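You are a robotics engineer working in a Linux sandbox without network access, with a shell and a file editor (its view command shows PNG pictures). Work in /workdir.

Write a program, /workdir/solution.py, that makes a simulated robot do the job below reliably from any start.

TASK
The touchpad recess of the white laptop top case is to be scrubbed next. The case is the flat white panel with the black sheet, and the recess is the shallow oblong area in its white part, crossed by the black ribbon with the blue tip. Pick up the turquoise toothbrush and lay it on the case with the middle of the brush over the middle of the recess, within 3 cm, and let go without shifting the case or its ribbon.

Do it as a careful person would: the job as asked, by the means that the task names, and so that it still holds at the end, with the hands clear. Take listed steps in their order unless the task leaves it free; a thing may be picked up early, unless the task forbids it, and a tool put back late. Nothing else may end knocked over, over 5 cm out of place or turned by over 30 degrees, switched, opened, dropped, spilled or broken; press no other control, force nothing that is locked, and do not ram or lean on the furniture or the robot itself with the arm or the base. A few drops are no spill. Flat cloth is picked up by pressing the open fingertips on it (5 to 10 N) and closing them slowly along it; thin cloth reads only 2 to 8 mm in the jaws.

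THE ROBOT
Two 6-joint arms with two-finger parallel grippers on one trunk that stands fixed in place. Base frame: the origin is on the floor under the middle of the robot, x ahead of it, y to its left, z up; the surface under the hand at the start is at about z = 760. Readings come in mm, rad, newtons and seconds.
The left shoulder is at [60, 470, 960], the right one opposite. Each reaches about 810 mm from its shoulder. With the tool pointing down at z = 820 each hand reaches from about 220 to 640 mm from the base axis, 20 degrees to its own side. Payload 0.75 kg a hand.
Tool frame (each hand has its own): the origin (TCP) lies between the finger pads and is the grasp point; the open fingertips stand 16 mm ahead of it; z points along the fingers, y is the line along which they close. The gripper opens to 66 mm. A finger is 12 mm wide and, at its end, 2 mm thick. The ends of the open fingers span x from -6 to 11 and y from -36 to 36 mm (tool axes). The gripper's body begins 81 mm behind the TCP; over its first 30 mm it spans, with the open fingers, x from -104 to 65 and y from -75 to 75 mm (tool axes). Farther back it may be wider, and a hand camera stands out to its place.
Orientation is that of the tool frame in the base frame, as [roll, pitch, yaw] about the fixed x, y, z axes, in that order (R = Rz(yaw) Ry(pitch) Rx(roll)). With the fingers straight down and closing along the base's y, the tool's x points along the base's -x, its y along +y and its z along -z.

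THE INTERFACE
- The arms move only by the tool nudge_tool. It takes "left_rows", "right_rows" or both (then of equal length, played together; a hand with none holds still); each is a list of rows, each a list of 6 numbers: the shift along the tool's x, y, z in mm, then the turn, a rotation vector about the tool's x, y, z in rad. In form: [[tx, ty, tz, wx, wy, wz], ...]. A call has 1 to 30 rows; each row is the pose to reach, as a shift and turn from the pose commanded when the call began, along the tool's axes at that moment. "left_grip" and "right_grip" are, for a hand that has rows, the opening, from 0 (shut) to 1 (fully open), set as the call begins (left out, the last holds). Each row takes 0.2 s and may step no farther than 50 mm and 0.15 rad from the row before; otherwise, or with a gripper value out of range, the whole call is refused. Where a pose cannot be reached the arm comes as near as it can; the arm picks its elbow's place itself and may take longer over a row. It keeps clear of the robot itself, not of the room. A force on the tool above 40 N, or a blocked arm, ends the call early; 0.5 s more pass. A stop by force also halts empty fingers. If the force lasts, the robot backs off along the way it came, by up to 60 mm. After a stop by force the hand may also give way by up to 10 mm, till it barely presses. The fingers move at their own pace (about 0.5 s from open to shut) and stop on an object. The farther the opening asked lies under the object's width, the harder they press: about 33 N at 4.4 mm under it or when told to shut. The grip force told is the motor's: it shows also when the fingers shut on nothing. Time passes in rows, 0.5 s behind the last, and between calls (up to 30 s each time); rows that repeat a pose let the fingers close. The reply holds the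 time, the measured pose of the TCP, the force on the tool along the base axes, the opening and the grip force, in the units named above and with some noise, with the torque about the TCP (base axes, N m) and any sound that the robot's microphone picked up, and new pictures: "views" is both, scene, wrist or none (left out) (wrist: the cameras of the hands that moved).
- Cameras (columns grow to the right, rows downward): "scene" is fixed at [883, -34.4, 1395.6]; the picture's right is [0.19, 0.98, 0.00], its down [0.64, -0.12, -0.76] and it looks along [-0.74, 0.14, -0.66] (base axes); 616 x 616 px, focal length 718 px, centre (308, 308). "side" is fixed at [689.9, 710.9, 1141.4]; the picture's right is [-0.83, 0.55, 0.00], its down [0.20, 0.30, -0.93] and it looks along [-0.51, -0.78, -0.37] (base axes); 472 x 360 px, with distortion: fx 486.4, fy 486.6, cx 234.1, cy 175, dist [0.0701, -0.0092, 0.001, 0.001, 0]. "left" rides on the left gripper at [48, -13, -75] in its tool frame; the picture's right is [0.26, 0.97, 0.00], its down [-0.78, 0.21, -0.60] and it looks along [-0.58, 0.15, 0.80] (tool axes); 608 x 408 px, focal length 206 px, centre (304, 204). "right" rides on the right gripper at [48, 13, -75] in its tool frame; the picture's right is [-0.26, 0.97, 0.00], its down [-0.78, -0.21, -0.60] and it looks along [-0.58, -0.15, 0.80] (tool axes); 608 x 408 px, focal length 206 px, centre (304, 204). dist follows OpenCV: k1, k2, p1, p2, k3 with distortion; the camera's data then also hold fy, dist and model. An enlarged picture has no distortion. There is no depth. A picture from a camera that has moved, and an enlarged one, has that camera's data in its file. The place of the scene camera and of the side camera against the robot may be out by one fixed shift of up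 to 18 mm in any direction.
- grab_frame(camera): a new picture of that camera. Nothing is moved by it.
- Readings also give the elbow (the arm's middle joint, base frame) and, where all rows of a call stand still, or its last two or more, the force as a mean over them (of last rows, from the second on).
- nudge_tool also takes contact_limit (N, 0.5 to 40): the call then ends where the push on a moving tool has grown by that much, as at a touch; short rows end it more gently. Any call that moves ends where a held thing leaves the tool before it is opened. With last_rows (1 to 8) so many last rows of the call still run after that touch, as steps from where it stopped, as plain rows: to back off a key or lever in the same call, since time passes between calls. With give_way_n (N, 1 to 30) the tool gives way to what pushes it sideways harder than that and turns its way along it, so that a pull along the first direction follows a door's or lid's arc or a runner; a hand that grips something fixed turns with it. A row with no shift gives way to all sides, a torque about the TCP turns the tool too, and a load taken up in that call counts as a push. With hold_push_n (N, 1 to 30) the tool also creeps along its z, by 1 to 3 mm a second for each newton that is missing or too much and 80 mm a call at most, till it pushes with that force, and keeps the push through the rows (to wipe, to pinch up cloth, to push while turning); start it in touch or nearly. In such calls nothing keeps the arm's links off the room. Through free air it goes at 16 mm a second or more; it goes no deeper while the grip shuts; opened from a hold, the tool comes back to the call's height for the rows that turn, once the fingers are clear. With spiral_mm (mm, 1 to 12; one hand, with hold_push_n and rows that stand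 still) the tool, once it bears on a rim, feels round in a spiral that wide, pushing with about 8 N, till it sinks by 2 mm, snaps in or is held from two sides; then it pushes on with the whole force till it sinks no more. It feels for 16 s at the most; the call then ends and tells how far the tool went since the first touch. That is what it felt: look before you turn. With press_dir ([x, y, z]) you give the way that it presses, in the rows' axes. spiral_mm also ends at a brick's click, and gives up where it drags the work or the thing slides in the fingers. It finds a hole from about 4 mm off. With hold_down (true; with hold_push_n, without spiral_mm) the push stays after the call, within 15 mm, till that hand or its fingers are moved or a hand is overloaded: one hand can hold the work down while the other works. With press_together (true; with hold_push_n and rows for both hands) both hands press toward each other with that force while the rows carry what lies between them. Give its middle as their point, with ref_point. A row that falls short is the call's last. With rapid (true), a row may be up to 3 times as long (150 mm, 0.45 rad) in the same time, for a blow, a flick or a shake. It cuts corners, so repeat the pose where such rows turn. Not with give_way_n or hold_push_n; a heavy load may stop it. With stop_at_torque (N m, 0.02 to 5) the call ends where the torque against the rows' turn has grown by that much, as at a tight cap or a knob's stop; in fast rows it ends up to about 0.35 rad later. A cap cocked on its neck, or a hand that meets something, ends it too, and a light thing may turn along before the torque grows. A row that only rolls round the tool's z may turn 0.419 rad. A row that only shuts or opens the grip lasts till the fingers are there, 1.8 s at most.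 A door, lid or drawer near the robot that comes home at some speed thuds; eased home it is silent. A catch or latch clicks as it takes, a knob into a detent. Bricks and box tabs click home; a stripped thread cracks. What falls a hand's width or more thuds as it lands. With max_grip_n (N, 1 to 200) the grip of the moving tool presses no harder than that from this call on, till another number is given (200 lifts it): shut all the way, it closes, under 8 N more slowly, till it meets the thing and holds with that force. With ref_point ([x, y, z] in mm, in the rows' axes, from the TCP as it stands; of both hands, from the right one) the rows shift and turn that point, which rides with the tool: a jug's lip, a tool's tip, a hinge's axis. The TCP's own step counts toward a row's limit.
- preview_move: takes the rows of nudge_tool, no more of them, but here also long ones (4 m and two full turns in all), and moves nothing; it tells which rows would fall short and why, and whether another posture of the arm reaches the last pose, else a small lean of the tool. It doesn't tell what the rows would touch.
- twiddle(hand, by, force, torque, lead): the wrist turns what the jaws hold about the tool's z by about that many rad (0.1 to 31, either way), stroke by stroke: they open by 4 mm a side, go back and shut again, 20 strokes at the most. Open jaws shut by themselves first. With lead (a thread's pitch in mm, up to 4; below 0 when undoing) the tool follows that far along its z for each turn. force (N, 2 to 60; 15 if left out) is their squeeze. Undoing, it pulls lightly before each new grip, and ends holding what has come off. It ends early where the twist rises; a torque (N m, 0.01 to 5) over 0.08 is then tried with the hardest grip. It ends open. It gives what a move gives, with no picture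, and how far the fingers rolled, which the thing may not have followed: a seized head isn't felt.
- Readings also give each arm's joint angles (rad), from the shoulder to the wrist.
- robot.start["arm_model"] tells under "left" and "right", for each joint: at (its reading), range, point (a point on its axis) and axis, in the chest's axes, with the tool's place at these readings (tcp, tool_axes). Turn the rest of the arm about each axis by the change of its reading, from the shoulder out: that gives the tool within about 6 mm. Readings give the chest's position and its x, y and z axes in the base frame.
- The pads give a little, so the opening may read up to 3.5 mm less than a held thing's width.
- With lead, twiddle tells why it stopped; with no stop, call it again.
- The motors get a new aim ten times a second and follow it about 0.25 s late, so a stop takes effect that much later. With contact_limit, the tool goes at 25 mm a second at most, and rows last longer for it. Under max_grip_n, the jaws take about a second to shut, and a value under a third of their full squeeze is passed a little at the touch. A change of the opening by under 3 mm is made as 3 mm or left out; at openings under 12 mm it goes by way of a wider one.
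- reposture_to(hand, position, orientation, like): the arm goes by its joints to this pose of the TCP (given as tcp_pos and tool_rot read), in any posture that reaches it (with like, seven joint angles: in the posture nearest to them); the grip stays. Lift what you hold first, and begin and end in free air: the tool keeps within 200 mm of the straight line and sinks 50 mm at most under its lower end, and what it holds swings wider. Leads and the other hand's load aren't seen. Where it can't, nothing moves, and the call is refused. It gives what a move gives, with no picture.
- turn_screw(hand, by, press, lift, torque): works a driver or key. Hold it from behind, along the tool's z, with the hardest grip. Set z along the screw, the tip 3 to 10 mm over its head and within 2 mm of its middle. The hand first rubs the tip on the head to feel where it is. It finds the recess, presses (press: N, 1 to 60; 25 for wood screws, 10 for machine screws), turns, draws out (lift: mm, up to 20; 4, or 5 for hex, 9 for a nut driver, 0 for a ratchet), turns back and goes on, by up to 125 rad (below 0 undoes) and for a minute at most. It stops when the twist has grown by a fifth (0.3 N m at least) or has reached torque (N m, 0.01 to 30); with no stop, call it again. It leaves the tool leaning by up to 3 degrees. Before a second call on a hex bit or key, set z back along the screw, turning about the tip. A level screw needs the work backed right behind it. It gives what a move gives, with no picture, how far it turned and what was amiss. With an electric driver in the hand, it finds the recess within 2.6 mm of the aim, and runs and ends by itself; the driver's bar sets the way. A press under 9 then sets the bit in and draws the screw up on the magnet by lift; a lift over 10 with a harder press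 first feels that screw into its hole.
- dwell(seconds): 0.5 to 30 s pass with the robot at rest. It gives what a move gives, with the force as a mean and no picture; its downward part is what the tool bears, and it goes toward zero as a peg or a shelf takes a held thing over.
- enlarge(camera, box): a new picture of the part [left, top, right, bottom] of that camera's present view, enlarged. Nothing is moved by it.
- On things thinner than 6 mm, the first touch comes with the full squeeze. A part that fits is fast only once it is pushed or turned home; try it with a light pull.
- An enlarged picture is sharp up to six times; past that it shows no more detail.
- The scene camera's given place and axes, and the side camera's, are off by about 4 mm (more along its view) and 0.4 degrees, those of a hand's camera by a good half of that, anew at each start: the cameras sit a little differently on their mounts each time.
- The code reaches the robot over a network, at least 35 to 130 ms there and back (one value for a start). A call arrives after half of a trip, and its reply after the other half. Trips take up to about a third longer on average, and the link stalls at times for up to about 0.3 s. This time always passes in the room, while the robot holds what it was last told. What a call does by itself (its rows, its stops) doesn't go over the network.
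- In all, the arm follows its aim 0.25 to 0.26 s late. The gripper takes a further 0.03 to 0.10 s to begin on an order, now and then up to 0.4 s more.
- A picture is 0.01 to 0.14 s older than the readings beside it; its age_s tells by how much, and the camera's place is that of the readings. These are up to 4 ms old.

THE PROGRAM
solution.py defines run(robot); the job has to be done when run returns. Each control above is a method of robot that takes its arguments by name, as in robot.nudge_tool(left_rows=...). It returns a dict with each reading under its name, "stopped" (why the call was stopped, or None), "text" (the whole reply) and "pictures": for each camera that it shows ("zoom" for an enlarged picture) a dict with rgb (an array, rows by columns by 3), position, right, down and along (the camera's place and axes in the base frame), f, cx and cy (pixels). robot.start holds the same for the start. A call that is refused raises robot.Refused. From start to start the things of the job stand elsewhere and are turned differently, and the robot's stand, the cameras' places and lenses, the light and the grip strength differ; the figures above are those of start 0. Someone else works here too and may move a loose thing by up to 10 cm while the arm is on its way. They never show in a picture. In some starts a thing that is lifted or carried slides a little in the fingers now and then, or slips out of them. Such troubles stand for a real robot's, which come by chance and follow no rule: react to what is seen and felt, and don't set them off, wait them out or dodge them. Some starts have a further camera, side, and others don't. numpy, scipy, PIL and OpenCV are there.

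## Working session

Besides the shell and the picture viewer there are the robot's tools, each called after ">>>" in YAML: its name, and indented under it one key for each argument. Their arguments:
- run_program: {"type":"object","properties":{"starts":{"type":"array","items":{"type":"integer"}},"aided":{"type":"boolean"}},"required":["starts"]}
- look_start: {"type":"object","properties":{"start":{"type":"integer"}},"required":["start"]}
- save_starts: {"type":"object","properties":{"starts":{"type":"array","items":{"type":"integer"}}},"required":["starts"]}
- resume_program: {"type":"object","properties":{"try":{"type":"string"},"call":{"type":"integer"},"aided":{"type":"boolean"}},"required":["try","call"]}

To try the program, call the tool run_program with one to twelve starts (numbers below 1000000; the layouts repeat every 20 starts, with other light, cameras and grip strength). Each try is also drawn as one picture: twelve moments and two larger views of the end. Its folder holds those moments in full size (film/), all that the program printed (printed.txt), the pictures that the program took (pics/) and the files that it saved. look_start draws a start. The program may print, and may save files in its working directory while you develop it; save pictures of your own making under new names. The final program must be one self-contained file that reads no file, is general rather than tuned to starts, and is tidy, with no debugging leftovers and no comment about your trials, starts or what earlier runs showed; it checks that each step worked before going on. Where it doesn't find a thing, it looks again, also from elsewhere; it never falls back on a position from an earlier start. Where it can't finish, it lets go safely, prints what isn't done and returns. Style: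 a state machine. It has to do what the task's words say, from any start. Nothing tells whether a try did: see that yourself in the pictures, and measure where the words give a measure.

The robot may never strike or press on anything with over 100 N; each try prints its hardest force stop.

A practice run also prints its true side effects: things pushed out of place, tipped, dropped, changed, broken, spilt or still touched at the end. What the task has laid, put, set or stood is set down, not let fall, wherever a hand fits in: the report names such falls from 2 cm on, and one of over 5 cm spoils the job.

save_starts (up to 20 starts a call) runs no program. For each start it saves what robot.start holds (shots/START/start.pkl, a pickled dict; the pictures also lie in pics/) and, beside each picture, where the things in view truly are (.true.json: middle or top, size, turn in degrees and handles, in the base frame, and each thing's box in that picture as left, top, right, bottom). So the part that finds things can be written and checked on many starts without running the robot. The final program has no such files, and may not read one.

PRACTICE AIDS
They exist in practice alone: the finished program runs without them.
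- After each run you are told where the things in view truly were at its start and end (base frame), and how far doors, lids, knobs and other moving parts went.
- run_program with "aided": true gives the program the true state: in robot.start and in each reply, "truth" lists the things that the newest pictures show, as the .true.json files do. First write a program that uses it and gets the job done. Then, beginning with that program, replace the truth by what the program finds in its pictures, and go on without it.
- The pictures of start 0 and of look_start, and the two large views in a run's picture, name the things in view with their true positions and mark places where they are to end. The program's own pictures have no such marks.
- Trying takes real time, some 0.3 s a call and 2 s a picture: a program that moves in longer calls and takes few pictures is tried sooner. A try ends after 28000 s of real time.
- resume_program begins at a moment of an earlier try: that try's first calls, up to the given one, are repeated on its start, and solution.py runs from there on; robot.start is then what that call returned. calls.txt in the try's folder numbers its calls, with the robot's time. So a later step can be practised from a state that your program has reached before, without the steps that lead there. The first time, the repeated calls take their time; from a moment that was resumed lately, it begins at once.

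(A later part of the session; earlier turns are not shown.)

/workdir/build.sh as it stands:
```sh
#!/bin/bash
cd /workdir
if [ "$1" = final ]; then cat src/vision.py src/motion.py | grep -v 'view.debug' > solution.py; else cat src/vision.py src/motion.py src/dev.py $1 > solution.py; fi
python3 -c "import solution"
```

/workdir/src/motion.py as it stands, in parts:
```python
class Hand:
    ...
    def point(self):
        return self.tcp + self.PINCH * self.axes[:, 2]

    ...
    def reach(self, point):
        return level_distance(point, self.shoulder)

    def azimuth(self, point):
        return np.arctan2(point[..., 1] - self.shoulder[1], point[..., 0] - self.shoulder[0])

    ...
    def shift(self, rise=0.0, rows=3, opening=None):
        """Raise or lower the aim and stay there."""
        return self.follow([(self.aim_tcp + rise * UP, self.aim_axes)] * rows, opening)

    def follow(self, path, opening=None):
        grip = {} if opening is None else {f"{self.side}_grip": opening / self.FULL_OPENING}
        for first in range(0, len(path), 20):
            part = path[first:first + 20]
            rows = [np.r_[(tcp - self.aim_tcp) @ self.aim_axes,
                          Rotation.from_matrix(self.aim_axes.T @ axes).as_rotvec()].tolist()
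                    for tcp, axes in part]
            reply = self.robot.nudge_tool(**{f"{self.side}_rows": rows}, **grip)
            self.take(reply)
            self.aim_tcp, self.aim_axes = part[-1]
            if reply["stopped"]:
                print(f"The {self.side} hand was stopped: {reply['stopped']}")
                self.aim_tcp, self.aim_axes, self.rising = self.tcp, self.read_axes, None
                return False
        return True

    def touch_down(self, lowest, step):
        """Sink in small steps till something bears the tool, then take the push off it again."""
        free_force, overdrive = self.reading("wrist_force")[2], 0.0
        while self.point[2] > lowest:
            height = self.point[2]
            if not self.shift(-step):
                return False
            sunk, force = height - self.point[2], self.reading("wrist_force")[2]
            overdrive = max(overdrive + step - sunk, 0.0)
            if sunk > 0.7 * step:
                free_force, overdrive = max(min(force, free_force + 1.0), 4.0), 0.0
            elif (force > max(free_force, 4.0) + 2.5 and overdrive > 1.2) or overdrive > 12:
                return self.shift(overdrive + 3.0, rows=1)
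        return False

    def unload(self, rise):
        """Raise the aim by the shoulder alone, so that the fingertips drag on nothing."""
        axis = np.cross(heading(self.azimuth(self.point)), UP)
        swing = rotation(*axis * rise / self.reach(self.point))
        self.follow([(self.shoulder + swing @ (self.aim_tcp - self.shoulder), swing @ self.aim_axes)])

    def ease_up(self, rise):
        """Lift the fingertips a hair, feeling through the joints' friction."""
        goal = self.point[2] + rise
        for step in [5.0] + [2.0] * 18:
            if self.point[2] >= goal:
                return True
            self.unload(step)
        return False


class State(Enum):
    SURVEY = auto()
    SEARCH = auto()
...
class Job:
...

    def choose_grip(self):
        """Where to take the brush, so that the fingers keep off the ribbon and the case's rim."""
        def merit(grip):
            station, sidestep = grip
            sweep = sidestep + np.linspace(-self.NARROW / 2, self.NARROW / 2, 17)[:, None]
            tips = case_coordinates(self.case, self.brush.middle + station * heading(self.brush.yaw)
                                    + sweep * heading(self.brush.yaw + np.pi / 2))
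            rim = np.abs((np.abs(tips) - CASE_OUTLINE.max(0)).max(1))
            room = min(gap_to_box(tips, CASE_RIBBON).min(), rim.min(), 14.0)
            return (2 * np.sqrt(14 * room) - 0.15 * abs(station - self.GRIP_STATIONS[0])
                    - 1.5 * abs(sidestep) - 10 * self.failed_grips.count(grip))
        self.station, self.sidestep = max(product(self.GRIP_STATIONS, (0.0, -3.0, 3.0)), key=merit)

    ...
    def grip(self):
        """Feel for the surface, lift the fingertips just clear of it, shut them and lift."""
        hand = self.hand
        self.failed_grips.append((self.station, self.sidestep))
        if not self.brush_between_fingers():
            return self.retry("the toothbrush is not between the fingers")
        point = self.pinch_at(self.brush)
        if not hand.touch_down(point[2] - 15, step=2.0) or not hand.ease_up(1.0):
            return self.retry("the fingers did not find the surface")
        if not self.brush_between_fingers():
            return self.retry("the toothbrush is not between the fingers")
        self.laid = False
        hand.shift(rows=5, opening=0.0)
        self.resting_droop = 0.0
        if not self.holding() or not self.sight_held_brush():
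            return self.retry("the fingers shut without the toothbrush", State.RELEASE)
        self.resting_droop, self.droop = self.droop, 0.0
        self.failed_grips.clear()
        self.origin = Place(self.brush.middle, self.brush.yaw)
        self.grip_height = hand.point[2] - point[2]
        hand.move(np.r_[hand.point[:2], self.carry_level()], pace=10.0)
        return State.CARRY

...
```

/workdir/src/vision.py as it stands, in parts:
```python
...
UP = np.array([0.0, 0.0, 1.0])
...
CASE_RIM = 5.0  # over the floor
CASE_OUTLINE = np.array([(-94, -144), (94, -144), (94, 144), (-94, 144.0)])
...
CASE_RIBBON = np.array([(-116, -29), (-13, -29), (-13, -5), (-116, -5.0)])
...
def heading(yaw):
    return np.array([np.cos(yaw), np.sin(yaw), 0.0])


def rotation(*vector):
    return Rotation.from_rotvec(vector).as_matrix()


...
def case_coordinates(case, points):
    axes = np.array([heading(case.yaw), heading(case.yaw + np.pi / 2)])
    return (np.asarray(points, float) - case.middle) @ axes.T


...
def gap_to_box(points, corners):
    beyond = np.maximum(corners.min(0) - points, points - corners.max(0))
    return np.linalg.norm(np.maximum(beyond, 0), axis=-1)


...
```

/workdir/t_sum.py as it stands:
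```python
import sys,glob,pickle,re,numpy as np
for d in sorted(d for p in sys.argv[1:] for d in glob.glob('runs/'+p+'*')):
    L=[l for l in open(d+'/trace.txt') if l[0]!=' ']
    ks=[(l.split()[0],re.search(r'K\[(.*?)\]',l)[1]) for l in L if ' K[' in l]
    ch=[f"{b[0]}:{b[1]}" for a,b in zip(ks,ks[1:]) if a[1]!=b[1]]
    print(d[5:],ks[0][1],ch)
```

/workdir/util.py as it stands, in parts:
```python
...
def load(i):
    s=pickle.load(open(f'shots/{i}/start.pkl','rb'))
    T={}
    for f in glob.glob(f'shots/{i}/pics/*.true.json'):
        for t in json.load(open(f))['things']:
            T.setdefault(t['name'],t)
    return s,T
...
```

>>> run_program:
  starts: [200,201,203,205,208,209,211,214,215,217]
  aided: true

```text
start 200: the program ran to its end; ended at 196 s after 189 calls; force stops 0; side effects: none; picture: runs/019_start200/film.png
truly, at the start (base frame, mm): old toothbrush middle [381.0, 280.0, 768.0], turned -90.0 degrees; touchpad recess top [398.0, -121.0, 767.0], turned -90.0 degrees; keyboard ribbon middle [381.0, -116.0, 769.0], its own corners [[330.0, -104.0, 766.0], [330.0, -128.0, 766.0], [433.0, -128.0, 768.0], [433.0, -104.0, 768.0]], 100% lying open; laptop top case middle [446.0, -99.0, 767.0], turned -90.0 degrees; touchpad bracket middle [598.0, 102.0, 762.0], turned -94.0 degrees; screw tray middle [663.0, 310.0, 776.0], turned -109.0 degrees; coin cell middle [691.0, 373.0, 766.0], turned -90.0 degrees
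truly, at the end (base frame, mm): old toothbrush middle [401.0, -118.0, 775.0], turned -91.0 degrees; touchpad recess top [398.0, -121.0, 767.0], turned -90.0 degrees; keyboard ribbon middle [382.0, -115.0, 768.0], its own corners [[330.0, -103.0, 770.0], [330.0, -127.0, 770.0], [433.0, -127.0, 768.0], [433.0, -103.0, 768.0]], 100% lying open; laptop fan middle [549.0, -348.0, 772.0], turned to -0.0 degrees (shut 0.0, open 360.0); laptop top case middle [445.0, -98.0, 767.0], turned -90.0 degrees; opened laptop middle [567.0, -443.0, 769.0], turned -100.0 degrees; hard drive middle [604.0, -382.0, 778.0], turned -78.0 degrees; screw tray middle [663.0, 310.0, 776.0], turned -109.0 degrees; touchpad bracket middle [598.0, 102.0, 762.0], turned -94.0 degrees
truly, parts that move: laptop lid turns from 0 (shut) to 130 (open) degrees: 108.5 at the start, 108.5 to 108.5 on the way, 108.5 at the end; third tower drawer slides from 0 (shut) to 95 (open) mm: 0 at the start, 0 to 0 on the way, 0 at the end; bottom tower drawer slides from 0 (shut) to 95 (open) mm: 0 at the start, 0 to 0 on the way, 0 at the end; second tower drawer slides from 0 (shut) to 95 (open) mm: 56 at the start, 56 to 56 on the way, 56 at the end; fourth tower drawer slides from 0 (shut) to 95 (open) mm: 0 at the start, 0 to 0 on the way, 0 at the end; laptop fan turns from 0 (shut) to 360 (open) degrees: -0 at the start, -0 to -0 on the way, -0 at the end
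INJECT 1.06
Trying again: the toothbrush slipped out of the fingers.
INJECT 0.68
Trying again: the toothbrush slipped out of the fingers.
The brush's middle lies 5 mm from the middle of the recess.
The brush's middle lies 4 mm from the middle of the recess.
Done: the toothbrush lies over the touchpad recess, and the hands are clear.

start 201: the program ran to its end; ended at 197 s after 187 calls; force stops 0; side effects: none; picture: runs/019_start201/film.png
truly, at the start (base frame, mm): old toothbrush middle [333.0, 114.0, 768.0], turned -90.0 degrees; touchpad recess top [448.0, -171.0, 767.0], turned -90.0 degrees; keyboard ribbon middle [431.0, -166.0, 769.0], its own corners [[380.0, -154.0, 766.0], [380.0, -178.0, 766.0], [483.0, -178.0, 768.0], [483.0, -154.0, 768.0]], 100% lying open; touchpad bracket middle [648.0, 52.0, 762.0], turned -94.0 degrees; laptop top case middle [496.0, -149.0, 767.0], turned -90.0 degrees; screw tray middle [713.0, 260.0, 776.0], turned -109.0 degrees
truly, at the end (base frame, mm): old toothbrush middle [444.0, -175.0, 774.0], turned -90.0 degrees; touchpad recess top [448.0, -171.0, 767.0], turned -90.0 degrees; keyboard ribbon middle [431.0, -166.0, 768.0], its own corners [[380.0, -154.0, 769.0], [380.0, -178.0, 769.0], [483.0, -178.0, 768.0], [483.0, -154.0, 768.0]], 100% lying open; laptop top case middle [495.0, -149.0, 767.0], turned -90.0 degrees; laptop fan middle [599.0, -398.0, 772.0], turned to -0.0 degrees (shut 0.0, open 360.0); opened laptop middle [617.0, -493.0, 769.0], turned -100.0 degrees
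truly, parts that move: laptop fan turns from 0 (shut) to 360 (open) degrees: -0 at the start, -0 to -0 on the way, -0 at the end
INJECT 1.22
Trying again: the toothbrush slipped out of the fingers.
INJECT 0.98
Trying again: the toothbrush slipped out of the fingers.
The brush's middle lies 7 mm from the middle of the recess.
The brush's middle lies 7 mm from the middle of the recess.
Done: the toothbrush lies over the touchpad recess, and the hands are clear.

start 203: the program ran to its end; ended at 203 s after 200 calls; force stops 0; side effects: none; picture: runs/019_start203/film.png
truly, at the start (base frame, mm): old toothbrush middle [378.0, 271.0, 768.0], turned -90.0 degrees; touchpad recess top [448.0, -121.0, 767.0], turned -90.0 degrees; keyboard ribbon middle [431.0, -116.0, 769.0], its own corners [[380.0, -104.0, 766.0], [380.0, -128.0, 766.0], [483.0, -128.0, 768.0], [483.0, -104.0, 768.0]], 100% lying open; laptop top case middle [496.0, -99.0, 767.0], turned -90.0 degrees; screw tray middle [713.0, 310.0, 776.0], turned -109.0 degrees; touchpad bracket middle [648.0, 102.0, 762.0], turned -94.0 degrees; microfibre cloth middle [618.0, 618.0, 763.0], its own corners [[529.0, 700.0, 763.0], [536.0, 534.0, 763.0], [702.0, 538.0, 763.0], [696.0, 704.0, 763.0]], 100% lying open
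truly, at the end (base frame, mm): old toothbrush middle [454.0, -119.0, 770.0], turned -90.0 degrees; touchpad recess top [448.0, -121.0, 767.0], turned -90.0 degrees; keyboard ribbon middle [431.0, -116.0, 769.0], its own corners [[380.0, -104.0, 766.0], [380.0, -128.0, 766.0], [483.0, -128.0, 768.0], [483.0, -104.0, 768.0]], 100% lying open; laptop top case middle [495.0, -99.0, 767.0], turned -90.0 degrees; laptop fan middle [599.0, -348.0, 772.0], turned to -0.0 degrees (shut 0.0, open 360.0); opened laptop middle [617.0, -443.0, 769.0], turned -100.0 degrees; hard drive middle [654.0, -382.0, 778.0], turned -78.0 degrees
truly, parts that move: laptop fan turns from 0 (shut) to 360 (open) degrees: -0 at the start, -0 to -0 on the way, -0 at the end
INJECT 1.6
Trying again: the toothbrush slipped out of the fingers.
INJECT 0.87
Trying again: the toothbrush slipped out of the fingers.
The brush's middle lies 5 mm from the middle of the recess.
The brush's middle lies 3 mm from the middle of the recess.
Done: the toothbrush lies over the touchpad recess, and the hands are clear.

start 205: the program ran to its end; ended at 200 s after 196 calls; force stops 0; side effects: old toothbrush was let fall 4 cm into its place; picture: runs/019_start205/film.png
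truly, at the start (base frame, mm): old toothbrush middle [456.0, 141.0, 768.0], turned -90.0 degrees; touchpad recess top [448.0, -121.0, 767.0], turned -90.0 degrees; keyboard ribbon middle [431.0, -116.0, 769.0], its own corners [[380.0, -104.0, 766.0], [380.0, -128.0, 766.0], [483.0, -128.0, 768.0], [483.0, -104.0, 768.0]], 100% lying open; laptop top case middle [496.0, -99.0, 767.0], turned -90.0 degrees; touchpad bracket middle [648.0, 102.0, 762.0], turned -94.0 degrees; laptop fan middle [599.0, -348.0, 772.0], turned to -0.0 degrees (shut 0.0, open 360.0)
truly, at the end (base frame, mm): old toothbrush middle [448.0, -124.0, 774.0], turned -90.0 degrees; touchpad recess top [448.0, -121.0, 767.0], turned -90.0 degrees; keyboard ribbon middle [431.0, -116.0, 768.0], its own corners [[380.0, -104.0, 768.0], [380.0, -128.0, 768.0], [483.0, -127.0, 768.0], [483.0, -103.0, 768.0]], 100% lying open; laptop top case middle [495.0, -98.0, 767.0], turned -90.0 degrees; laptop fan middle [599.0, -348.0, 772.0], turned to -0.0 degrees (shut 0.0, open 360.0); opened laptop middle [617.0, -443.0, 769.0], turned -100.0 degrees; hard drive middle [654.0, -382.0, 778.0], turned -78.0 degrees
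truly, parts that move: laptop fan turns from 0 (shut) to 360 (open) degrees: -0 at the start, -0 to -0 on the way, -0 at the end; second tower drawer slides from 0 (shut) to 95 (open) mm: 56 at the start, 56 to 56 on the way, 56 at the end; third tower drawer slides from 0 (shut) to 95 (open) mm: 0 at the start, 0 to 0 on the way, 0 at the end; fourth tower drawer slides from 0 (shut) to 95 (open) mm: 0 at the start, 0 to 0 on the way, 0 at the end; bottom tower drawer slides from 0 (shut) to 95 (open) mm: 0 at the start, 0 to 0 on the way, 0 at the end
Trying again: the toothbrush is not where it was.
INJECT 1.76
Trying again: the toothbrush slipped out of the fingers.
INJECT 0.62
Trying again: the toothbrush slipped out of the fingers.
The brush's middle lies 2 mm from the middle of the recess.
The brush's middle lies 2 mm from the middle of the recess.
Done: the toothbrush lies over the touchpad recess, and the hands are clear.

start 208: the program ran to its end; ended at 203 s after 191 calls; force stops 0; side effects: none; picture: runs/019_start208/film.png
truly, at the start (base frame, mm): old toothbrush middle [343.0, 208.0, 768.0], turned -90.0 degrees; touchpad recess top [448.0, -71.0, 767.0], turned -90.0 degrees; keyboard ribbon middle [431.0, -66.0, 769.0], its own corners [[380.0, -54.0, 766.0], [380.0, -78.0, 766.0], [483.0, -78.0, 768.0], [483.0, -54.0, 768.0]], 100% lying open; laptop top case middle [496.0, -49.0, 767.0], turned -90.0 degrees; screw tray middle [713.0, 360.0, 776.0], turned -109.0 degrees; touchpad bracket middle [648.0, 152.0, 762.0], turned -94.0 degrees; coin cell middle [741.0, 423.0, 766.0], turned -90.0 degrees
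truly, at the end (base frame, mm): old toothbrush middle [459.0, -71.0, 771.0], turned -85.0 degrees; touchpad recess top [458.0, -73.0, 767.0], turned -86.0 degrees; keyboard ribbon middle [441.0, -69.0, 768.0], its own corners [[389.0, -60.0, 769.0], [390.0, -84.0, 769.0], [493.0, -77.0, 768.0], [492.0, -53.0, 768.0]], 100% lying open; laptop fan middle [599.0, -298.0, 772.0], turned to -0.0 degrees (shut 0.0, open 360.0); laptop top case middle [504.0, -48.0, 767.0], turned -86.0 degrees; opened laptop middle [617.0, -393.0, 769.0], turned -100.0 degrees; hard drive middle [654.0, -332.0, 778.0], turned -78.0 degrees
truly, parts that move: laptop fan turns from 0 (shut) to 360 (open) degrees: -0 at the start, -0 to -0 on the way, -0 at the end
INJECT 1.56
Trying again: the toothbrush slipped out of the fingers.
INJECT 0.91
Trying again: the toothbrush slipped out of the fingers.
The brush's middle lies 1 mm from the middle of the recess.
The brush's middle lies 4 mm from the middle of the recess.
Done: the toothbrush lies over the touchpad recess, and the hands are clear.

start 209: the program ran to its end; ended at 205 s after 207 calls; force stops 0; side effects: none; picture: runs/019_start209/film.png
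truly, at the start (base frame, mm): old toothbrush middle [369.0, 119.0, 768.0], turned -90.0 degrees; touchpad recess top [398.0, -171.0, 767.0], turned -90.0 degrees; keyboard ribbon middle [381.0, -166.0, 769.0], its own corners [[330.0, -154.0, 766.0], [330.0, -178.0, 766.0], [433.0, -178.0, 768.0], [433.0, -154.0, 768.0]], 100% lying open; laptop top case middle [446.0, -149.0, 767.0], turned -90.0 degrees; touchpad bracket middle [598.0, 52.0, 762.0], turned -94.0 degrees; hard drive middle [604.0, -432.0, 778.0], turned -78.0 degrees; opened laptop middle [567.0, -493.0, 769.0], turned -100.0 degrees; red precision screwdriver middle [691.0, -221.0, 769.0], turned 86.0 degrees; orange precision screwdriver middle [709.0, -276.0, 768.0], turned 99.0 degrees; screw tray middle [663.0, 260.0, 776.0], turned -109.0 degrees; woven work mat middle [723.0, -100.0, 761.0], turned -92.0 degrees
truly, at the end (base frame, mm): old toothbrush middle [408.0, -175.0, 773.0], turned -88.0 degrees; touchpad recess top [398.0, -171.0, 767.0], turned -90.0 degrees; keyboard ribbon middle [381.0, -166.0, 768.0], its own corners [[330.0, -154.0, 768.0], [330.0, -178.0, 768.0], [433.0, -178.0, 768.0], [433.0, -154.0, 768.0]], 100% lying open; laptop top case middle [446.0, -149.0, 767.0], turned -90.0 degrees; laptop fan middle [549.0, -398.0, 772.0], turned to -0.0 degrees (shut 0.0, open 360.0); opened laptop middle [567.0, -493.0, 769.0], turned -100.0 degrees; hard drive middle [604.0, -432.0, 778.0], turned -78.0 degrees
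truly, parts that move: laptop fan turns from 0 (shut) to 360 (open) degrees: -0 at the start, -0 to -0 on the way, -0 at the end; third tower drawer slides from 0 (shut) to 95 (open) mm: 0 at the start, 0 to 0 on the way, 0 at the end; second tower drawer slides from 0 (shut) to 95 (open) mm: 56 at the start, 56 to 56 on the way, 56 at the end; bottom tower drawer slides from 0 (shut) to 95 (open) mm: 0 at the start, 0 to 0 on the way, 0 at the end
Trying again: the toothbrush is not where it was.
INJECT 0.71
Trying again: the toothbrush slipped out of the fingers.
INJECT 0.7
Trying again: the toothbrush slipped out of the fingers.
The brush's middle lies 11 mm from the middle of the recess.
The brush's middle lies 8 mm from the middle of the recess.
Done: the toothbrush lies over the touchpad recess, and the hands are clear.

start 211: the program ran to its end; ended at 201 s after 189 calls; force stops 0; side effects: none; picture: runs/019_start211/film.png
truly, at the start (base frame, mm): old toothbrush middle [364.0, 227.0, 768.0], turned -90.0 degrees; touchpad recess top [398.0, -121.0, 767.0], turned -90.0 degrees; keyboard ribbon middle [381.0, -116.0, 769.0], its own corners [[330.0, -104.0, 766.0], [330.0, -128.0, 766.0], [433.0, -128.0, 768.0], [433.0, -104.0, 768.0]], 100% lying open; laptop top case middle [446.0, -99.0, 767.0], turned -90.0 degrees; touchpad bracket middle [598.0, 102.0, 762.0], turned -94.0 degrees; screw tray middle [663.0, 310.0, 776.0], turned -109.0 degrees; buzzer disc middle [704.0, 266.0, 765.0], turned -91.0 degrees; laptop fan middle [549.0, -348.0, 772.0], turned to -0.0 degrees (shut 0.0, open 360.0); coin cell middle [691.0, 373.0, 766.0], turned -90.0 degrees; memory module middle [790.0, 270.0, 868.0], turned -93.0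 degrees; pink pry tool middle [769.0, 245.0, 774.0], turned -90.0 degrees
truly, at the end (base frame, mm): old toothbrush middle [395.0, -124.0, 774.0], turned -89.0 degrees; touchpad recess top [394.0, -122.0, 767.0], turned -90.0 degrees; keyboard ribbon middle [377.0, -117.0, 768.0], its own corners [[325.0, -105.0, 768.0], [326.0, -129.0, 768.0], [428.0, -128.0, 768.0], [428.0, -104.0, 768.0]], 100% lying open; laptop top case middle [441.0, -99.0, 767.0], turned -90.0 degrees; laptop fan middle [549.0, -348.0, 772.0], turned to -0.0 degrees (shut 0.0, open 360.0); opened laptop middle [567.0, -443.0, 769.0], turned -100.0 degrees; hard drive middle [604.0, -382.0, 778.0], turned -78.0 degrees
truly, parts that move: laptop fan turns from 0 (shut) to 360 (open) degrees: -0 at the start, -0 to -0 on the way, -0 at the end; laptop lid turns from 0 (shut) to 130 (open) degrees: 108.5 at the start, 108.5 to 108.5 on the way, 108.5 at the end; bottom tower drawer slides from 0 (shut) to 95 (open) mm: 0 at the start, 0 to 0 on the way, 0 at the end; second tower drawer slides from 0 (shut) to 95 (open) mm: 56 at the start, 56 to 56 on the way, 56 at the end
INJECT 1.46
Trying again: the toothbrush slipped out of the fingers.
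INJECT 0.9
Trying again: the toothbrush slipped out of the fingers.
The brush's middle lies 3 mm from the middle of the recess.
The brush's middle lies 3 mm from the middle of the recess.
Done: the toothbrush lies over the touchpad recess, and the hands are clear.

start 214: the program ran to its end; ended at 343 s after 341 calls; force stops 0; side effects: none; picture: runs/019_start214/film.png
truly, at the start (base frame, mm): old toothbrush middle [308.0, 159.0, 768.0], turned -90.0 degrees; touchpad recess top [398.0, -171.0, 767.0], turned -90.0 degrees; keyboard ribbon middle [381.0, -166.0, 769.0], its own corners [[330.0, -154.0, 766.0], [330.0, -178.0, 766.0], [433.0, -178.0, 768.0], [433.0, -154.0, 768.0]], 100% lying open; laptop top case middle [446.0, -149.0, 767.0], turned -90.0 degrees; touchpad bracket middle [598.0, 52.0, 762.0], turned -94.0 degrees; screw tray middle [663.0, 260.0, 776.0], turned -109.0 degrees; red precision screwdriver middle [691.0, -221.0, 769.0], turned 86.0 degrees; hard drive middle [604.0, -432.0, 778.0], turned -78.0 degrees; woven work mat middle [723.0, -100.0, 761.0], turned -92.0 degrees; orange precision screwdriver middle [709.0, -276.0, 768.0], turned 99.0 degrees; opened laptop middle [567.0, -493.0, 769.0], turned -100.0 degrees; coin cell middle [691.0, 323.0, 766.0], turned -90.0 degrees; memory module middle [790.0, 220.0, 868.0], turned -93.0 degrees; top tower drawer middle [815.0, 215.0, 967.0], slid to 0.0 (shut 0.0, open 95.0); antistatic wrap middle [822.0, 181.0, 993.0], its own corners [[770.0, 270.0, 1005.0], [733.0, 137.0, 961.0], [872.0, 119.0, 933.0], [908.0, 243.0, 995.0]], 70% lying open; fourth tower drawer middle [815.0, 213.0, 920.0], slid to 0.0 (shut 0.0, open 95.0)
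truly, at the end (base frame, mm): old toothbrush middle [399.0, -164.0, 774.0], turned -89.0 degrees; touchpad recess top [398.0, -171.0, 767.0], turned -90.0 degrees; keyboard ribbon middle [381.0, -166.0, 768.0], its own corners [[330.0, -154.0, 768.0], [330.0, -178.0, 768.0], [433.0, -178.0, 768.0], [433.0, -154.0, 768.0]], 100% lying open; laptop top case middle [445.0, -149.0, 767.0], turned -90.0 degrees; laptop fan middle [549.0, -398.0, 772.0], turned to -0.0 degrees (shut 0.0, open 360.0); opened laptop middle [567.0, -493.0, 769.0], turned -100.0 degrees; hard drive middle [604.0, -432.0, 778.0], turned -78.0 degrees
truly, parts that move: top tower drawer slides from 0 (shut) to 95 (open) mm: 0 at the start, 0 to 0 on the way, 0 at the end; fourth tower drawer slides from 0 (shut) to 95 (open) mm: 0 at the start, 0 to 0 on the way, 0 at the end; laptop fan turns from 0 (shut) to 360 (open) degrees: -0 at the start, -0 to -0 on the way, -0 at the end
The left hand was stopped: stopped in row 7 (left hand): the held thing left the tool; the commanded pose is now the measured one
Trying again: the toothbrush slipped out of the fingers.
The left hand was stopped: stopped in row 7 (left hand): the held thing left the tool; the commanded pose is now the measured one
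Trying again: the toothbrush slipped out of the fingers.
The right hand was stopped: stopped in row 7 (right hand): the held thing left the tool; the commanded pose is now the measured one
Trying again: the toothbrush slipped out of the fingers.
The right hand was stopped: stopped in row 7 (right hand): the held thing left the tool; the commanded pose is now the measured one
Trying again: the toothbrush slipped out of the fingers.
INJECT 0.9
Trying again: the toothbrush slipped out of the fingers.
The brush's middle lies 8 mm from the middle of the recess.
The brush's middle lies 7 mm from the middle of the recess.
Done: the toothbrush lies over the touchpad recess, and the hands are clear.

start 215: the program ran to its end; ended at 274 s after 288 calls; force stops 0; side effects: none; picture: runs/019_start215/film.png
truly, at the start (base frame, mm): old toothbrush middle [404.0, 302.0, 768.0], turned -90.0 degrees; touchpad recess top [448.0, -71.0, 767.0], turned -90.0 degrees; keyboard ribbon middle [431.0, -66.0, 769.0], its own corners [[380.0, -54.0, 766.0], [380.0, -78.0, 766.0], [483.0, -78.0, 768.0], [483.0, -54.0, 768.0]], 100% lying open; laptop top case middle [496.0, -49.0, 767.0], turned -90.0 degrees; screw tray middle [713.0, 360.0, 776.0], turned -109.0 degrees; touchpad bracket middle [648.0, 152.0, 762.0], turned -94.0 degrees
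truly, at the end (base frame, mm): old toothbrush middle [454.0, -71.0, 774.0], turned -87.0 degrees; touchpad recess top [449.0, -70.0, 767.0], turned -90.0 degrees; keyboard ribbon middle [432.0, -65.0, 768.0], its own corners [[381.0, -53.0, 767.0], [381.0, -77.0, 768.0], [484.0, -77.0, 768.0], [484.0, -53.0, 768.0]], 100% lying open; laptop fan middle [599.0, -298.0, 772.0], turned to -0.0 degrees (shut 0.0, open 360.0); laptop top case middle [496.0, -48.0, 767.0], turned -90.0 degrees; opened laptop middle [617.0, -393.0, 769.0], turned -100.0 degrees; hard drive middle [654.0, -332.0, 778.0], turned -78.0 degrees
truly, parts that move: laptop fan turns from 0 (shut) to 360 (open) degrees: -0 at the start, -0 to -0 on the way, -0 at the end
Trying again: the toothbrush is no longer under the hand.
The left hand was stopped: stopped in row 10 (left hand): the held thing left the tool; the commanded pose is now the measured one
Trying again: the toothbrush slipped out of the fingers.
Trying again: the toothbrush has sagged in the fingers.
INJECT 1.52
Trying again: the toothbrush slipped out of the fingers.
INJECT 0.37
Trying again: the toothbrush slipped out of the fingers.
The brush's middle lies 6 mm from the middle of the recess.
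The brush's middle lies 4 mm from the middle of the recess.
Done: the toothbrush lies over the touchpad recess, and the hands are clear.

start 217: the program ran to its end; ended at 190 s after 195 calls; force stops 0; side effects: none; picture: runs/019_start217/film.png
truly, at the start (base frame, mm): old toothbrush middle [329.0, 158.0, 768.0], turned -90.0 degrees; touchpad recess top [448.0, -171.0, 767.0], turned -90.0 degrees; keyboard ribbon middle [431.0, -166.0, 769.0], its own corners [[380.0, -154.0, 766.0], [380.0, -178.0, 766.0], [483.0, -178.0, 768.0], [483.0, -154.0, 768.0]], 100% lying open; laptop top case middle [496.0, -149.0, 767.0], turned -90.0 degrees; touchpad bracket middle [648.0, 52.0, 762.0], turned -94.0 degrees; screw tray middle [713.0, 260.0, 776.0], turned -109.0 degrees
truly, at the end (base frame, mm): old toothbrush middle [453.0, -169.0, 774.0], turned -88.0 degrees; touchpad recess top [448.0, -170.0, 767.0], turned -90.0 degrees; keyboard ribbon middle [432.0, -165.0, 768.0], its own corners [[381.0, -153.0, 767.0], [381.0, -177.0, 767.0], [483.0, -177.0, 768.0], [483.0, -153.0, 768.0]], 100% lying open; laptop top case middle [496.0, -148.0, 767.0], turned -90.0 degrees; laptop fan middle [599.0, -398.0, 772.0], turned to -0.0 degrees (shut 0.0, open 360.0); opened laptop middle [617.0, -493.0, 769.0], turned -100.0 degrees
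truly, parts that move: laptop fan turns from 0 (shut) to 360 (open) degrees: -0 at the start, -0 to -0 on the way, -0 at the end
INJECT 1.35
Trying again: the toothbrush slipped out of the fingers.
INJECT 0.74
Trying again: the toothbrush slipped out of the fingers.
The brush's middle lies 4 mm from the middle of the recess.
The brush's middle lies 4 mm from the middle of the recess.
Done: the toothbrush lies over the touchpad recess, and the hands are clear.
```

```bash
cd /workdir && python3 t_sum.py 019; for s in 208 211; do echo == $s; grep -v '^  ' runs/019_start$s/trace.txt | tail -18 | head -15 | cut -c1-190; done; grep -v '^  ' runs/019_start203/trace.txt | tail -2
```

```text
019_start200 446, -99 ['GRIP>CARRY:446, -98', 'RELEASE>WITHDRAW:445, -98']
019_start201 496, -149 ['GRIP>CARRY:495, -148', 'GRIP>CARRY:496, -148', 'RELEASE>WITHDRAW:495, -149']
019_start203 496, -99 ['GRIP>CARRY:495, -99']
019_start205 496, -99 ['GRIP>CARRY:496, -98', 'GRIP>CARRY:495, -98']
019_start208 496, -49 ['GRIP>CARRY:504, -47', 'GRIP>CARRY:504, -48']
019_start209 446, -149 []
019_start211 446, -99 ['GRIP>CARRY:446, -98', 'GRIP>CARRY:445, -98', 'LOWER>RELEASE:441, -99']
019_start214 446, -149 ['RELEASE>WITHDRAW:445, -149']
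019_start215 496, -49 ['GRIP>CARRY:496, -48']
019_start217 496, -149 ['GRIP>CARRY:495, -149', 'GRIP>CARRY:496, -148']
== 208
APPROACH>ALIGN r t110 pt[408 -33 845] tilt[ 3 -1] C[447 -65 773]2 m0.85 |true [431, -84, 773] -65 89
ALIGN>GRIP r t119 pt[412 -36 779] tilt[ 3 -1] B[434 -77]117 m0.97 |true [431, -84, 773] -65 89
GRIP>CARRY r t135 pt[412 -32 813] tilt[ 3 -1] s54 dr0/-3 sk2 gh1.7 o6.9 |true [434, -85, 816] -64 88 K[504, -47] R[389, -60, 769]
CARRY>WITHDRAW r t140 pt[442 -25 798] tilt[ 3 -1] s54 dr0/-3 sk1 gh1.7 o0.0 |true [431, -81, 770] -91 177
WITHDRAW>SURVEY r t142 pt[443 -24 852] tilt[ 3 -1] |true [431, -81, 770] -91 177
SURVEY>APPROACH r t142 pt[443 -24 852] tilt[ 1 -1] B[433 -94]89 m0.96 C[461 -84 769]4 m0.97 P[461 -84]94 |true [431, -81, 770] -91 177 K[504, -47] R[389, -60, 772]
APPROACH>ALIGN r t145 pt[439 -54 867] tilt[2 0] C[459 -66 769]6 m0.93 |true [431, -81, 770] -91 177
ALIGN>GRIP r t150 pt[431 -43 779] tilt[2 0] B[431 -80]91 m0.94 |true [431, -81, 770] -91 177
GRIP>CARRY r t166 pt[434 -42 816] tilt[2 0] s34 dr0/-6 sk-1 gh2.6 o14.9 |true [433, -82, 814] -93 175 K[504, -48] R[388, -60, 769]
CARRY>AIM r t167 pt[459 -50 814] tilt[2 0] s34 dr0/-6 sk-1 gh2.6 o14.9 |true [460, -89, 810] -89 178
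AIM>LOWER r t167 pt[459 -50 814] tilt[2 0] C[460 -69 769]6 m0.91 P[460 -69]96 |true [460, -89, 810] -89 178 K[504, -48] R[388, -60, 769]
LOWER>RELEASE r t187 pt[455 -33 773] tilt[ 1 -1] s34 dr3/-6 sk-1 gh2.6 o14.9 |true [459, -72, 772] -85 175 K[504, -48] R[389, -60, 769]
RELEASE>WITHDRAW r t189 pt[456 -33 774] tilt[ 1 -1] |true [459, -71, 771] -85 175 K[504, -48] R[389, -60, 769]
WITHDRAW>SURVEY r t193 pt[457 -31 848] tilt[ 1 -1] |true [459, -71, 771] -85 175
SURVEY>CLEAR r t193 pt[457 -31 848] tilt[ 1 -1] B[460 -67]97 m0.96 C[461 -85 769]4 m0.98 P[459 -69]96 |true [459, -71, 771] -85 175 K[504, -48] R[389, -60, 769]
== 211
APPROACH>ALIGN r t114 pt[386 -76 884] tilt[ 5 -2] C[ 392 -119  774]-5 m0.95 |true [391, -84, 775] -28 1
ALIGN>GRIP r t119 pt[373 -71 780] tilt[ 5 -2] B[386 -80]146 m0.98 |true [391, -84, 775] -28 1
GRIP>CARRY r t135 pt[372 -71 813] tilt[ 5 -2] s20 dr0/3 sk-0 gh4.6 o12.9 |true [392, -83, 811] -28 4 K[446, -98] R[330, -104, 766]
CARRY>WITHDRAW r t140 pt[398 -95 821] tilt[ 5 -2] s20 dr0/3 sk-0 gh4.6 o0.0 |true [404, -116, 774] -78 2
WITHDRAW>SURVEY r t142 pt[395 -97 850] tilt[ 5 -2] |true [404, -116, 774] -78 2
SURVEY>APPROACH r t142 pt[395 -97 850] tilt[ 4 -1] B[ 400 -110]97 m0.98 C[ 393 -115  771]-5 m0.92 P[ 393 -115]85 |true [404, -116, 774] -78 2 K[446, -98] R[330, -103, 767]
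APPROACH>ALIGN r t145 pt[394 -79 860] tilt[ 5 -1] C[ 392 -116  771]-5 m0.91 |true [404, -116, 774] -78 2
ALIGN>GRIP r t150 pt[394 -75 779] tilt[ 5 -1] B[ 398 -112]96 m0.98 |true [404, -116, 774] -78 2
GRIP>CARRY r t167 pt[394 -75 814] tilt[ 5 -1] s38 dr0/3 sk-0 gh3.8 o14.7 |true [405, -116, 814] -78 2 K[445, -98] R[330, -104, 766]
CARRY>AIM r t167 pt[394 -75 814] tilt[ 5 -1] s39 dr-3/3 sk-0 gh3.8 o14.7 |true [405, -116, 814] -78 2
AIM>LOWER r t167 pt[393 -75 814] tilt[ 4 -1] C[ 390 -116  771]-6 m0.96 P[ 390 -116]84 |true [405, -116, 814] -78 2 K[445, -98] R[330, -104, 766]
LOWER>RELEASE r t185 pt[390 -82 776] tilt[ 3 -3] s39 dr0/3 sk-0 gh3.8 o14.7 |true [393, -123, 776] -90 1 K[441, -99] R[326, -105, 767]
RELEASE>WITHDRAW r t189 pt[390 -83 777] tilt[ 3 -3] |true [395, -124, 774] -89 6 K[441, -99] R[325, -105, 768]
WITHDRAW>SURVEY r t192 pt[390 -81 856] tilt[ 3 -3] |true [395, -124, 774] -89 6
SURVEY>CLEAR r t192 pt[391 -81 856] tilt[ 4 -1] B[ 395 -134]91 m0.99 C[ 387 -117  771]-5 m0.95 P[ 389 -118]84 |true [395, -124, 774] -89 6 K[441, -99] R[325, -105, 768]
SURVEY>FINISH r t202 pt[ 285 -296  999] tilt[6 1] B[ 453 -137]89 m0.95 C[ 450 -137  768]0 m0.95 P[ 451 -123]90 |true [454, -119, 770] -90 176 K[495, -99] R[380, -104, 766]
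FINISH>END r t202 pt[ 285 -296  999] tilt[6 1] |true [454, -119, 770] -90 176
```

```bash
cd /workdir && awk '/ALIGN>GRIP r t119/{f=1} f{print} /GRIP>CARRY r t135/{exit}' runs/019_start208/trace.txt | cut -c1-120; echo; awk '/AIM>LOWER r t167/{f=1} f{print} /LOWER>RELEASE r t185/{exit}' runs/019_start211/trace.txt | cut -c1-120; python3 - <<'E'
import pickle
for d in ('019_start208','019_start211'):
    log=pickle.load(open(f'/workdir/runs/{d}/log.pkl','rb'))
    print(d,[(i,st[:3],round(r['time_s']),r['T']['laptop top case']['centre'][:2]) for i,(st,r) in enumerate(log) if st in('GRIP','LOWER') and r['time_s']>100])
E
```

```text
ALIGN>GRIP r t119 pt[412 -36 779] tilt[ 3 -1] B[434 -77]117 m0.97 |true [431, -84, 773] -65 89
  GRIP     r t120.8 at [412.1 -35.5 789.3] r559 lag 2.8 7.3 F [-3.3, -4.9, 4.8] o 32.0 
  GRIP     r t122.0 at [412.1 -34.9 788.8] r560 lag 3.2 8.8 F [1.7, 0.3, 5.7] o 32.0 
  GRIP     r t123.2 at [411.4 -35.1 785.3] r559 lag 2.6 7.3 F [-3.8, -5.6, 4.2] o 32.0 
  GRIP     r t124.4 at [411.5 -34.2 784.8] r560 lag 3.4 8.8 F [2.7, 2.1, 4.8] o 32.0 
  GRIP     r t125.6 at [410.9 -34.4 782.5] r560 lag 2.9 8.5 F [-2.8, -5.2, 5.1] o 32.0 
  GRIP     r t126.8 at [411.3 -34.  782.3] r560 lag 3.4 10.3 F [2.9, 1.4, 9.6] o 31.7 
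  GRIP     r t127.6 at [411.2 -34.  782.4] r560 lag 3.4 5.6 F [-3.0, -3.1, 4.1] o 32.0 
  GRIP     r t128.4 at [410.4 -34.8 782.7] r559 lag 0.6 0.9 F [-2.8, -3.3, 1.2] o 32.0 
  GRIP     r t129.2 at [410.4 -34.8 783. ] r559 lag -0.0 -0.8 F [-12.7, -14.3, 0.1] o 32.0 
  GRIP     r t130.1 at [410.4 -34.8 783. ] r559 lag -0.6 -2.8 F [-5.1, -6.2, 0.7] o 32.0 
  GRIP     r t130.9 at [410.7 -34.3 783.6] r560 lag -0.7 -4.2 F [4.4, 4.7, 0.1] o 32.0 
  GRIP     r t132.8 at [411.1 -33.5 784.7] r560 lag 0.2 -3.1 F [3.2, 3.7, 0.2] o 7.3 
  GRIP     r t134.8 at [412.4 -31.5 823.9] r563 lag -3.8 -18.6 F [-2.9, -3.4, -7.3] o 6.9 
GRIP>CARRY r t135 pt[412 -32 813] tilt[ 3 -1] s54 dr0/-3 sk2 gh1.7 o6.9 |true [434, -85, 816] -64 88 K[504, -47] R[389, 

AIM>LOWER r t167 pt[393 -75 814] tilt[ 4 -1] C[ 390 -116  771]-6 m0.96 P[ 390 -116]84 |true [405, -116, 814] -78 2 K[445
  LOWER    r t169.2 at [391.1 -80.  798.3] r512 lag 1.2 -1.5 F [8.8, 9.0, 0.2] o 14.7 
  LOWER    r t170.9 at [392.1 -80.  791.1] r512 lag -0.2 -4.2 F [8.2, 7.8, -1.8] o 14.7 
  LOWER    r t172.2 at [392.1 -80.  791.1] r512 lag -0.2 -2.7 F [7.4, 6.3, -2.4] o 14.7 
  LOWER    r t173.4 at [392.6 -79.1 791. ] r513 lag 0.8 -1.3 F [5.9, 6.2, -0.5] o 14.7 
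  LOWER    r t174.7 at [393.  -78.9 790.1] r514 lag 1.2 -0.7 F [9.0, 9.4, 0.2] o 14.7 
  LOWER    r t175.9 at [393.2 -78.7 789.8] r514 lag 1.5 0.5 F [7.2, 7.6, 1.6] o 14.7 
  LOWER    r t177.2 at [393.3 -78.5 789.6] r514 lag 1.7 1.8 F [5.3, 5.4, 1.9] o 14.7 
  LOWER    r t178.4 at [393.5 -78.4 789.8] r514 lag 1.9 3.5 F [3.1, 2.9, 2.5] o 14.7 
  LOWER    r t179.6 at [393.9 -77.9 789. ] r515 lag 2.6 4.2 F [6.5, 5.7, 4.4] o 14.7 
  LOWER    r t180.8 at [393.7 -78.1 788.2] r515 lag 2.3 4.9 F [5.4, 5.6, 3.5] o 14.7 
  LOWER    r t182.1 at [393.5 -78.3 787.9] r515 lag 2.0 6.1 F [0.7, -0.5, 4.5] o 14.7 
  LOWER    r t183.3 at [393.7 -78.2 787.7] r515 lag 2.2 7.4 F [1.6, 0.9, 4.0] o 14.7 
  LOWER    r t184.6 at [393.8 -78.  787.2] r515 lag 2.4 8.4 F [4.3, 2.7, 6.3] o 14.7 
  LOWER    r t185.4 at [390.5 -81.7 787.1] r510 lag -2.5 -7.3 F [-0.2, 1.6, -4.4] o 14.7 
LOWER>RELEASE r t185 pt[390 -82 776] tilt[ 3 -3] s39 dr0/3 sk-0 gh3.8 o14.7 |true [393, -123, 776] -90 1 K[441, -99] R[3
019_start208 [(37, 'GRI', 119, [496.0, -49.0]), (38, 'GRI', 131, [495.0, -48.0]), (39, 'GRI', 133, [504.0, -49.0]), (48, 'GRI', 150, [504.0, -47.0]), (49, 'GRI', 162, [504.0, -48.0]), (50, 'GRI', 164, [504.0, -48.0]), (53, 'LOW', 170, [504.0, -48.0])]
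019_start211 [(33, 'GRI', 119, [446.0, -99.0]), (34, 'GRI', 131, [446.0, -98.0]), (35, 'GRI', 133, [446.0, -98.0]), (44, 'GRI', 150, [446.0, -98.0]), (45, 'GRI', 163, [445.0, -98.0]), (46, 'GRI', 165, [445.0, -98.0]), (48, 'LOW', 169, [445.0, -98.0])]
```

```bash
cd /workdir && cat > edit.py <<'E'
def edit(path,pairs):
    s=open(path).read()
    for a,b in pairs:
        assert s.count(a)==1,a
        s=s.replace(a,b)
    open(path,'w').write(s)
E
python3 - <<'E'
from edit import edit
edit('src/motion.py',[
('''        """Sink in small steps till something bears the tool, then take the push off it again."""
''','''        """Sink in small steps till something bears the tool; False if nothing does."""
'''),
('''                return self.shift(overdrive + 3.0, rows=1)
''','''                return True
'''),
('''    def unload(self, rise):
        """Raise the aim by the shoulder alone, so that the fingertips drag on nothing."""
        axis = np.cross(heading(self.azimuth(self.point)), UP)
        swing = rotation(*axis * rise / self.reach(self.point))
        self.follow([(self.shoulder + swing @ (self.aim_tcp - self.shoulder), swing @ self.aim_axes)])

    def ease_up(self, rise):
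        """Lift the fingertips a hair, feeling through the joints' friction."""
        goal = self.point[2] + rise
        for step in [5.0] + [2.0] * 18:
            if self.point[2] >= goal:
                return True
            self.unload(step)
        return False
''','''    def ease_up(self, rise):
        """Lift the fingertips a hair, by the shoulder alone, so that they drag on nothing."""
        goal = self.point[2] + rise
        axis = np.cross(heading(self.azimuth(self.point)), UP) / self.reach(self.point)
        for step in [5.0, 4.0] + [2.0] * 24:
            if self.point[2] >= goal:
                return True
            swing = rotation(*step * axis)
            arm = self.aim_tcp - self.shoulder
            self.follow([(self.shoulder + swing @ arm, swing @ self.aim_axes)])
        return False
'''),
('''    def choose_grip(self):
        """Where to take the brush, so that the fingers keep off the ribbon and the case's rim."""
        def merit(grip):
            station, sidestep = grip
            sweep = sidestep + np.linspace(-self.NARROW / 2, self.NARROW / 2, 17)[:, None]
            tips = case_coordinates(self.case, self.brush.middle + station * heading(self.brush.yaw)
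                                    + sweep * heading(self.brush.yaw + np.pi / 2))
            rim = np.abs((np.abs(tips) - CASE_OUTLINE.max(0)).max(1))
            room = min(gap_to_box(tips, CASE_RIBBON).min(), rim.min(), 14.0)
''','''    def finger_room(self, station, sidestep):
        """How far the closing fingertips stay from the ribbon and the case's rim."""
        sweep = sidestep + np.linspace(-self.NARROW / 2, self.NARROW / 2, 17)[:, None]
        tips = case_coordinates(self.case, self.brush.middle + station * heading(self.brush.yaw)
                                + sweep * heading(self.brush.yaw + np.pi / 2))
        rim = np.abs((np.abs(tips) - CASE_OUTLINE.max(0)).max(1))
        return min(gap_to_box(tips, CASE_RIBBON).min(), rim.min())

    def choose_grip(self):
        """Where to take the brush: near its balance, with room for the fingers."""
        def merit(grip):
            station, sidestep = grip
            room = min(self.finger_room(station, sidestep), 14.0)
'''),
('''        """Feel for the surface, lift the fingertips just clear of it, shut them and lift."""
''','''        """Feel for the surface, ease off it (over the rim, if that is in the way), shut and lift."""
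'''),
('''        if not hand.touch_down(point[2] - 15, step=2.0) or not hand.ease_up(1.0):
''','''        cramped = self.finger_room(self.station, self.sidestep) < 2 and len(self.failed_grips) < 4
        if not (hand.touch_down(point[2] - 15, step=2.0) and hand.ease_up(1.0 + CASE_RIM * cramped)):
'''),
])
E
./build.sh; grep -n -B3 -A3 ' 10[5-8]\.' runs/019_start208/calls.txt | head -30; grep -v '^  ' runs/019_start208/trace.txt | tail -22 | head -5 | cut -c1-150
```

```text
88-88 100.8 s nudge_tool
89-89 102.2 s nudge_tool
90-90 103.6 s nudge_tool
91:91 105.0 s nudge_tool
92:92 105.1 s grab_frame
93:93 105.2 s grab_frame
94:94 105.7 s grab_frame
95:95 106.9 s grab_frame
96:96 108.6 s nudge_tool
97:97 108.7 s grab_frame
98-98 110.1 s nudge_tool
99-99 110.2 s grab_frame
100-100 111.8 s nudge_tool
GRIP>CARRY r t95 pt[316  -6 813] tilt[ 2 -2] s36 dr0/3 sk0 gh3.2 o14.9 |true [320, -45, 815] -87 2 K[496, -49] R[380, -54, 766]
CARRY>WITHDRAW r t104 pt[428 -41 812] tilt[ 2 -2] s35 dr-3/3 sk0 gh3.2 o0.0 |true [431, -84, 773] -65 89
WITHDRAW>SURVEY r t105 pt[429 -40 851] tilt[ 2 -2] |true [431, -84, 773] -65 89
SURVEY>APPROACH r t105 pt[429 -40 851] tilt[ 3 -1] B[436 -77]117 m0.97 C[451 -82 769]0 m0.98 P[451 -75]90 |true [431, -84, 773] -65 89 K[496, -49] R[3
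APPROACH>ALIGN r t110 pt[408 -33 845] tilt[ 3 -1] C[447 -65 773]2 m0.85 |true [431, -84, 773] -65 89
```

>>> resume_program:
  try: "019_start208"
  call: 91
  aided: true

```text
start 208: the program ran to its end; ended at 198 s after 90 calls; force stops 0; side effects: none; picture: runs/020_start208/film.png
truly, at the start (base frame, mm): old toothbrush middle [343.0, 208.0, 768.0], turned -90.0 degrees; touchpad recess top [448.0, -71.0, 767.0], turned -90.0 degrees; keyboard ribbon middle [431.0, -66.0, 769.0], its own corners [[380.0, -54.0, 766.0], [380.0, -78.0, 766.0], [483.0, -78.0, 768.0], [483.0, -54.0, 768.0]], 100% lying open; laptop top case middle [496.0, -49.0, 767.0], turned -90.0 degrees; screw tray middle [713.0, 360.0, 776.0], turned -109.0 degrees; touchpad bracket middle [648.0, 152.0, 762.0], turned -94.0 degrees; coin cell middle [741.0, 423.0, 766.0], turned -90.0 degrees
truly, at the end (base frame, mm): old toothbrush middle [454.0, -65.0, 773.0], turned -91.0 degrees; touchpad recess top [450.0, -68.0, 767.0], turned -90.0 degrees; keyboard ribbon middle [433.0, -63.0, 768.0], its own corners [[382.0, -51.0, 769.0], [382.0, -75.0, 769.0], [485.0, -75.0, 768.0], [485.0, -51.0, 768.0]], 100% lying open; laptop top case middle [497.0, -46.0, 767.0], turned -90.0 degrees
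truly, parts that move: laptop fan turns from 0 (shut) to 360 (open) degrees: -0 at the start, -0 to -0 on the way, -0 at the end
The brush's middle lies 8 mm from the middle of the recess.
The brush's middle lies 10 mm from the middle of the recess.
Done: the toothbrush lies over the touchpad recess, and the hands are clear.
```

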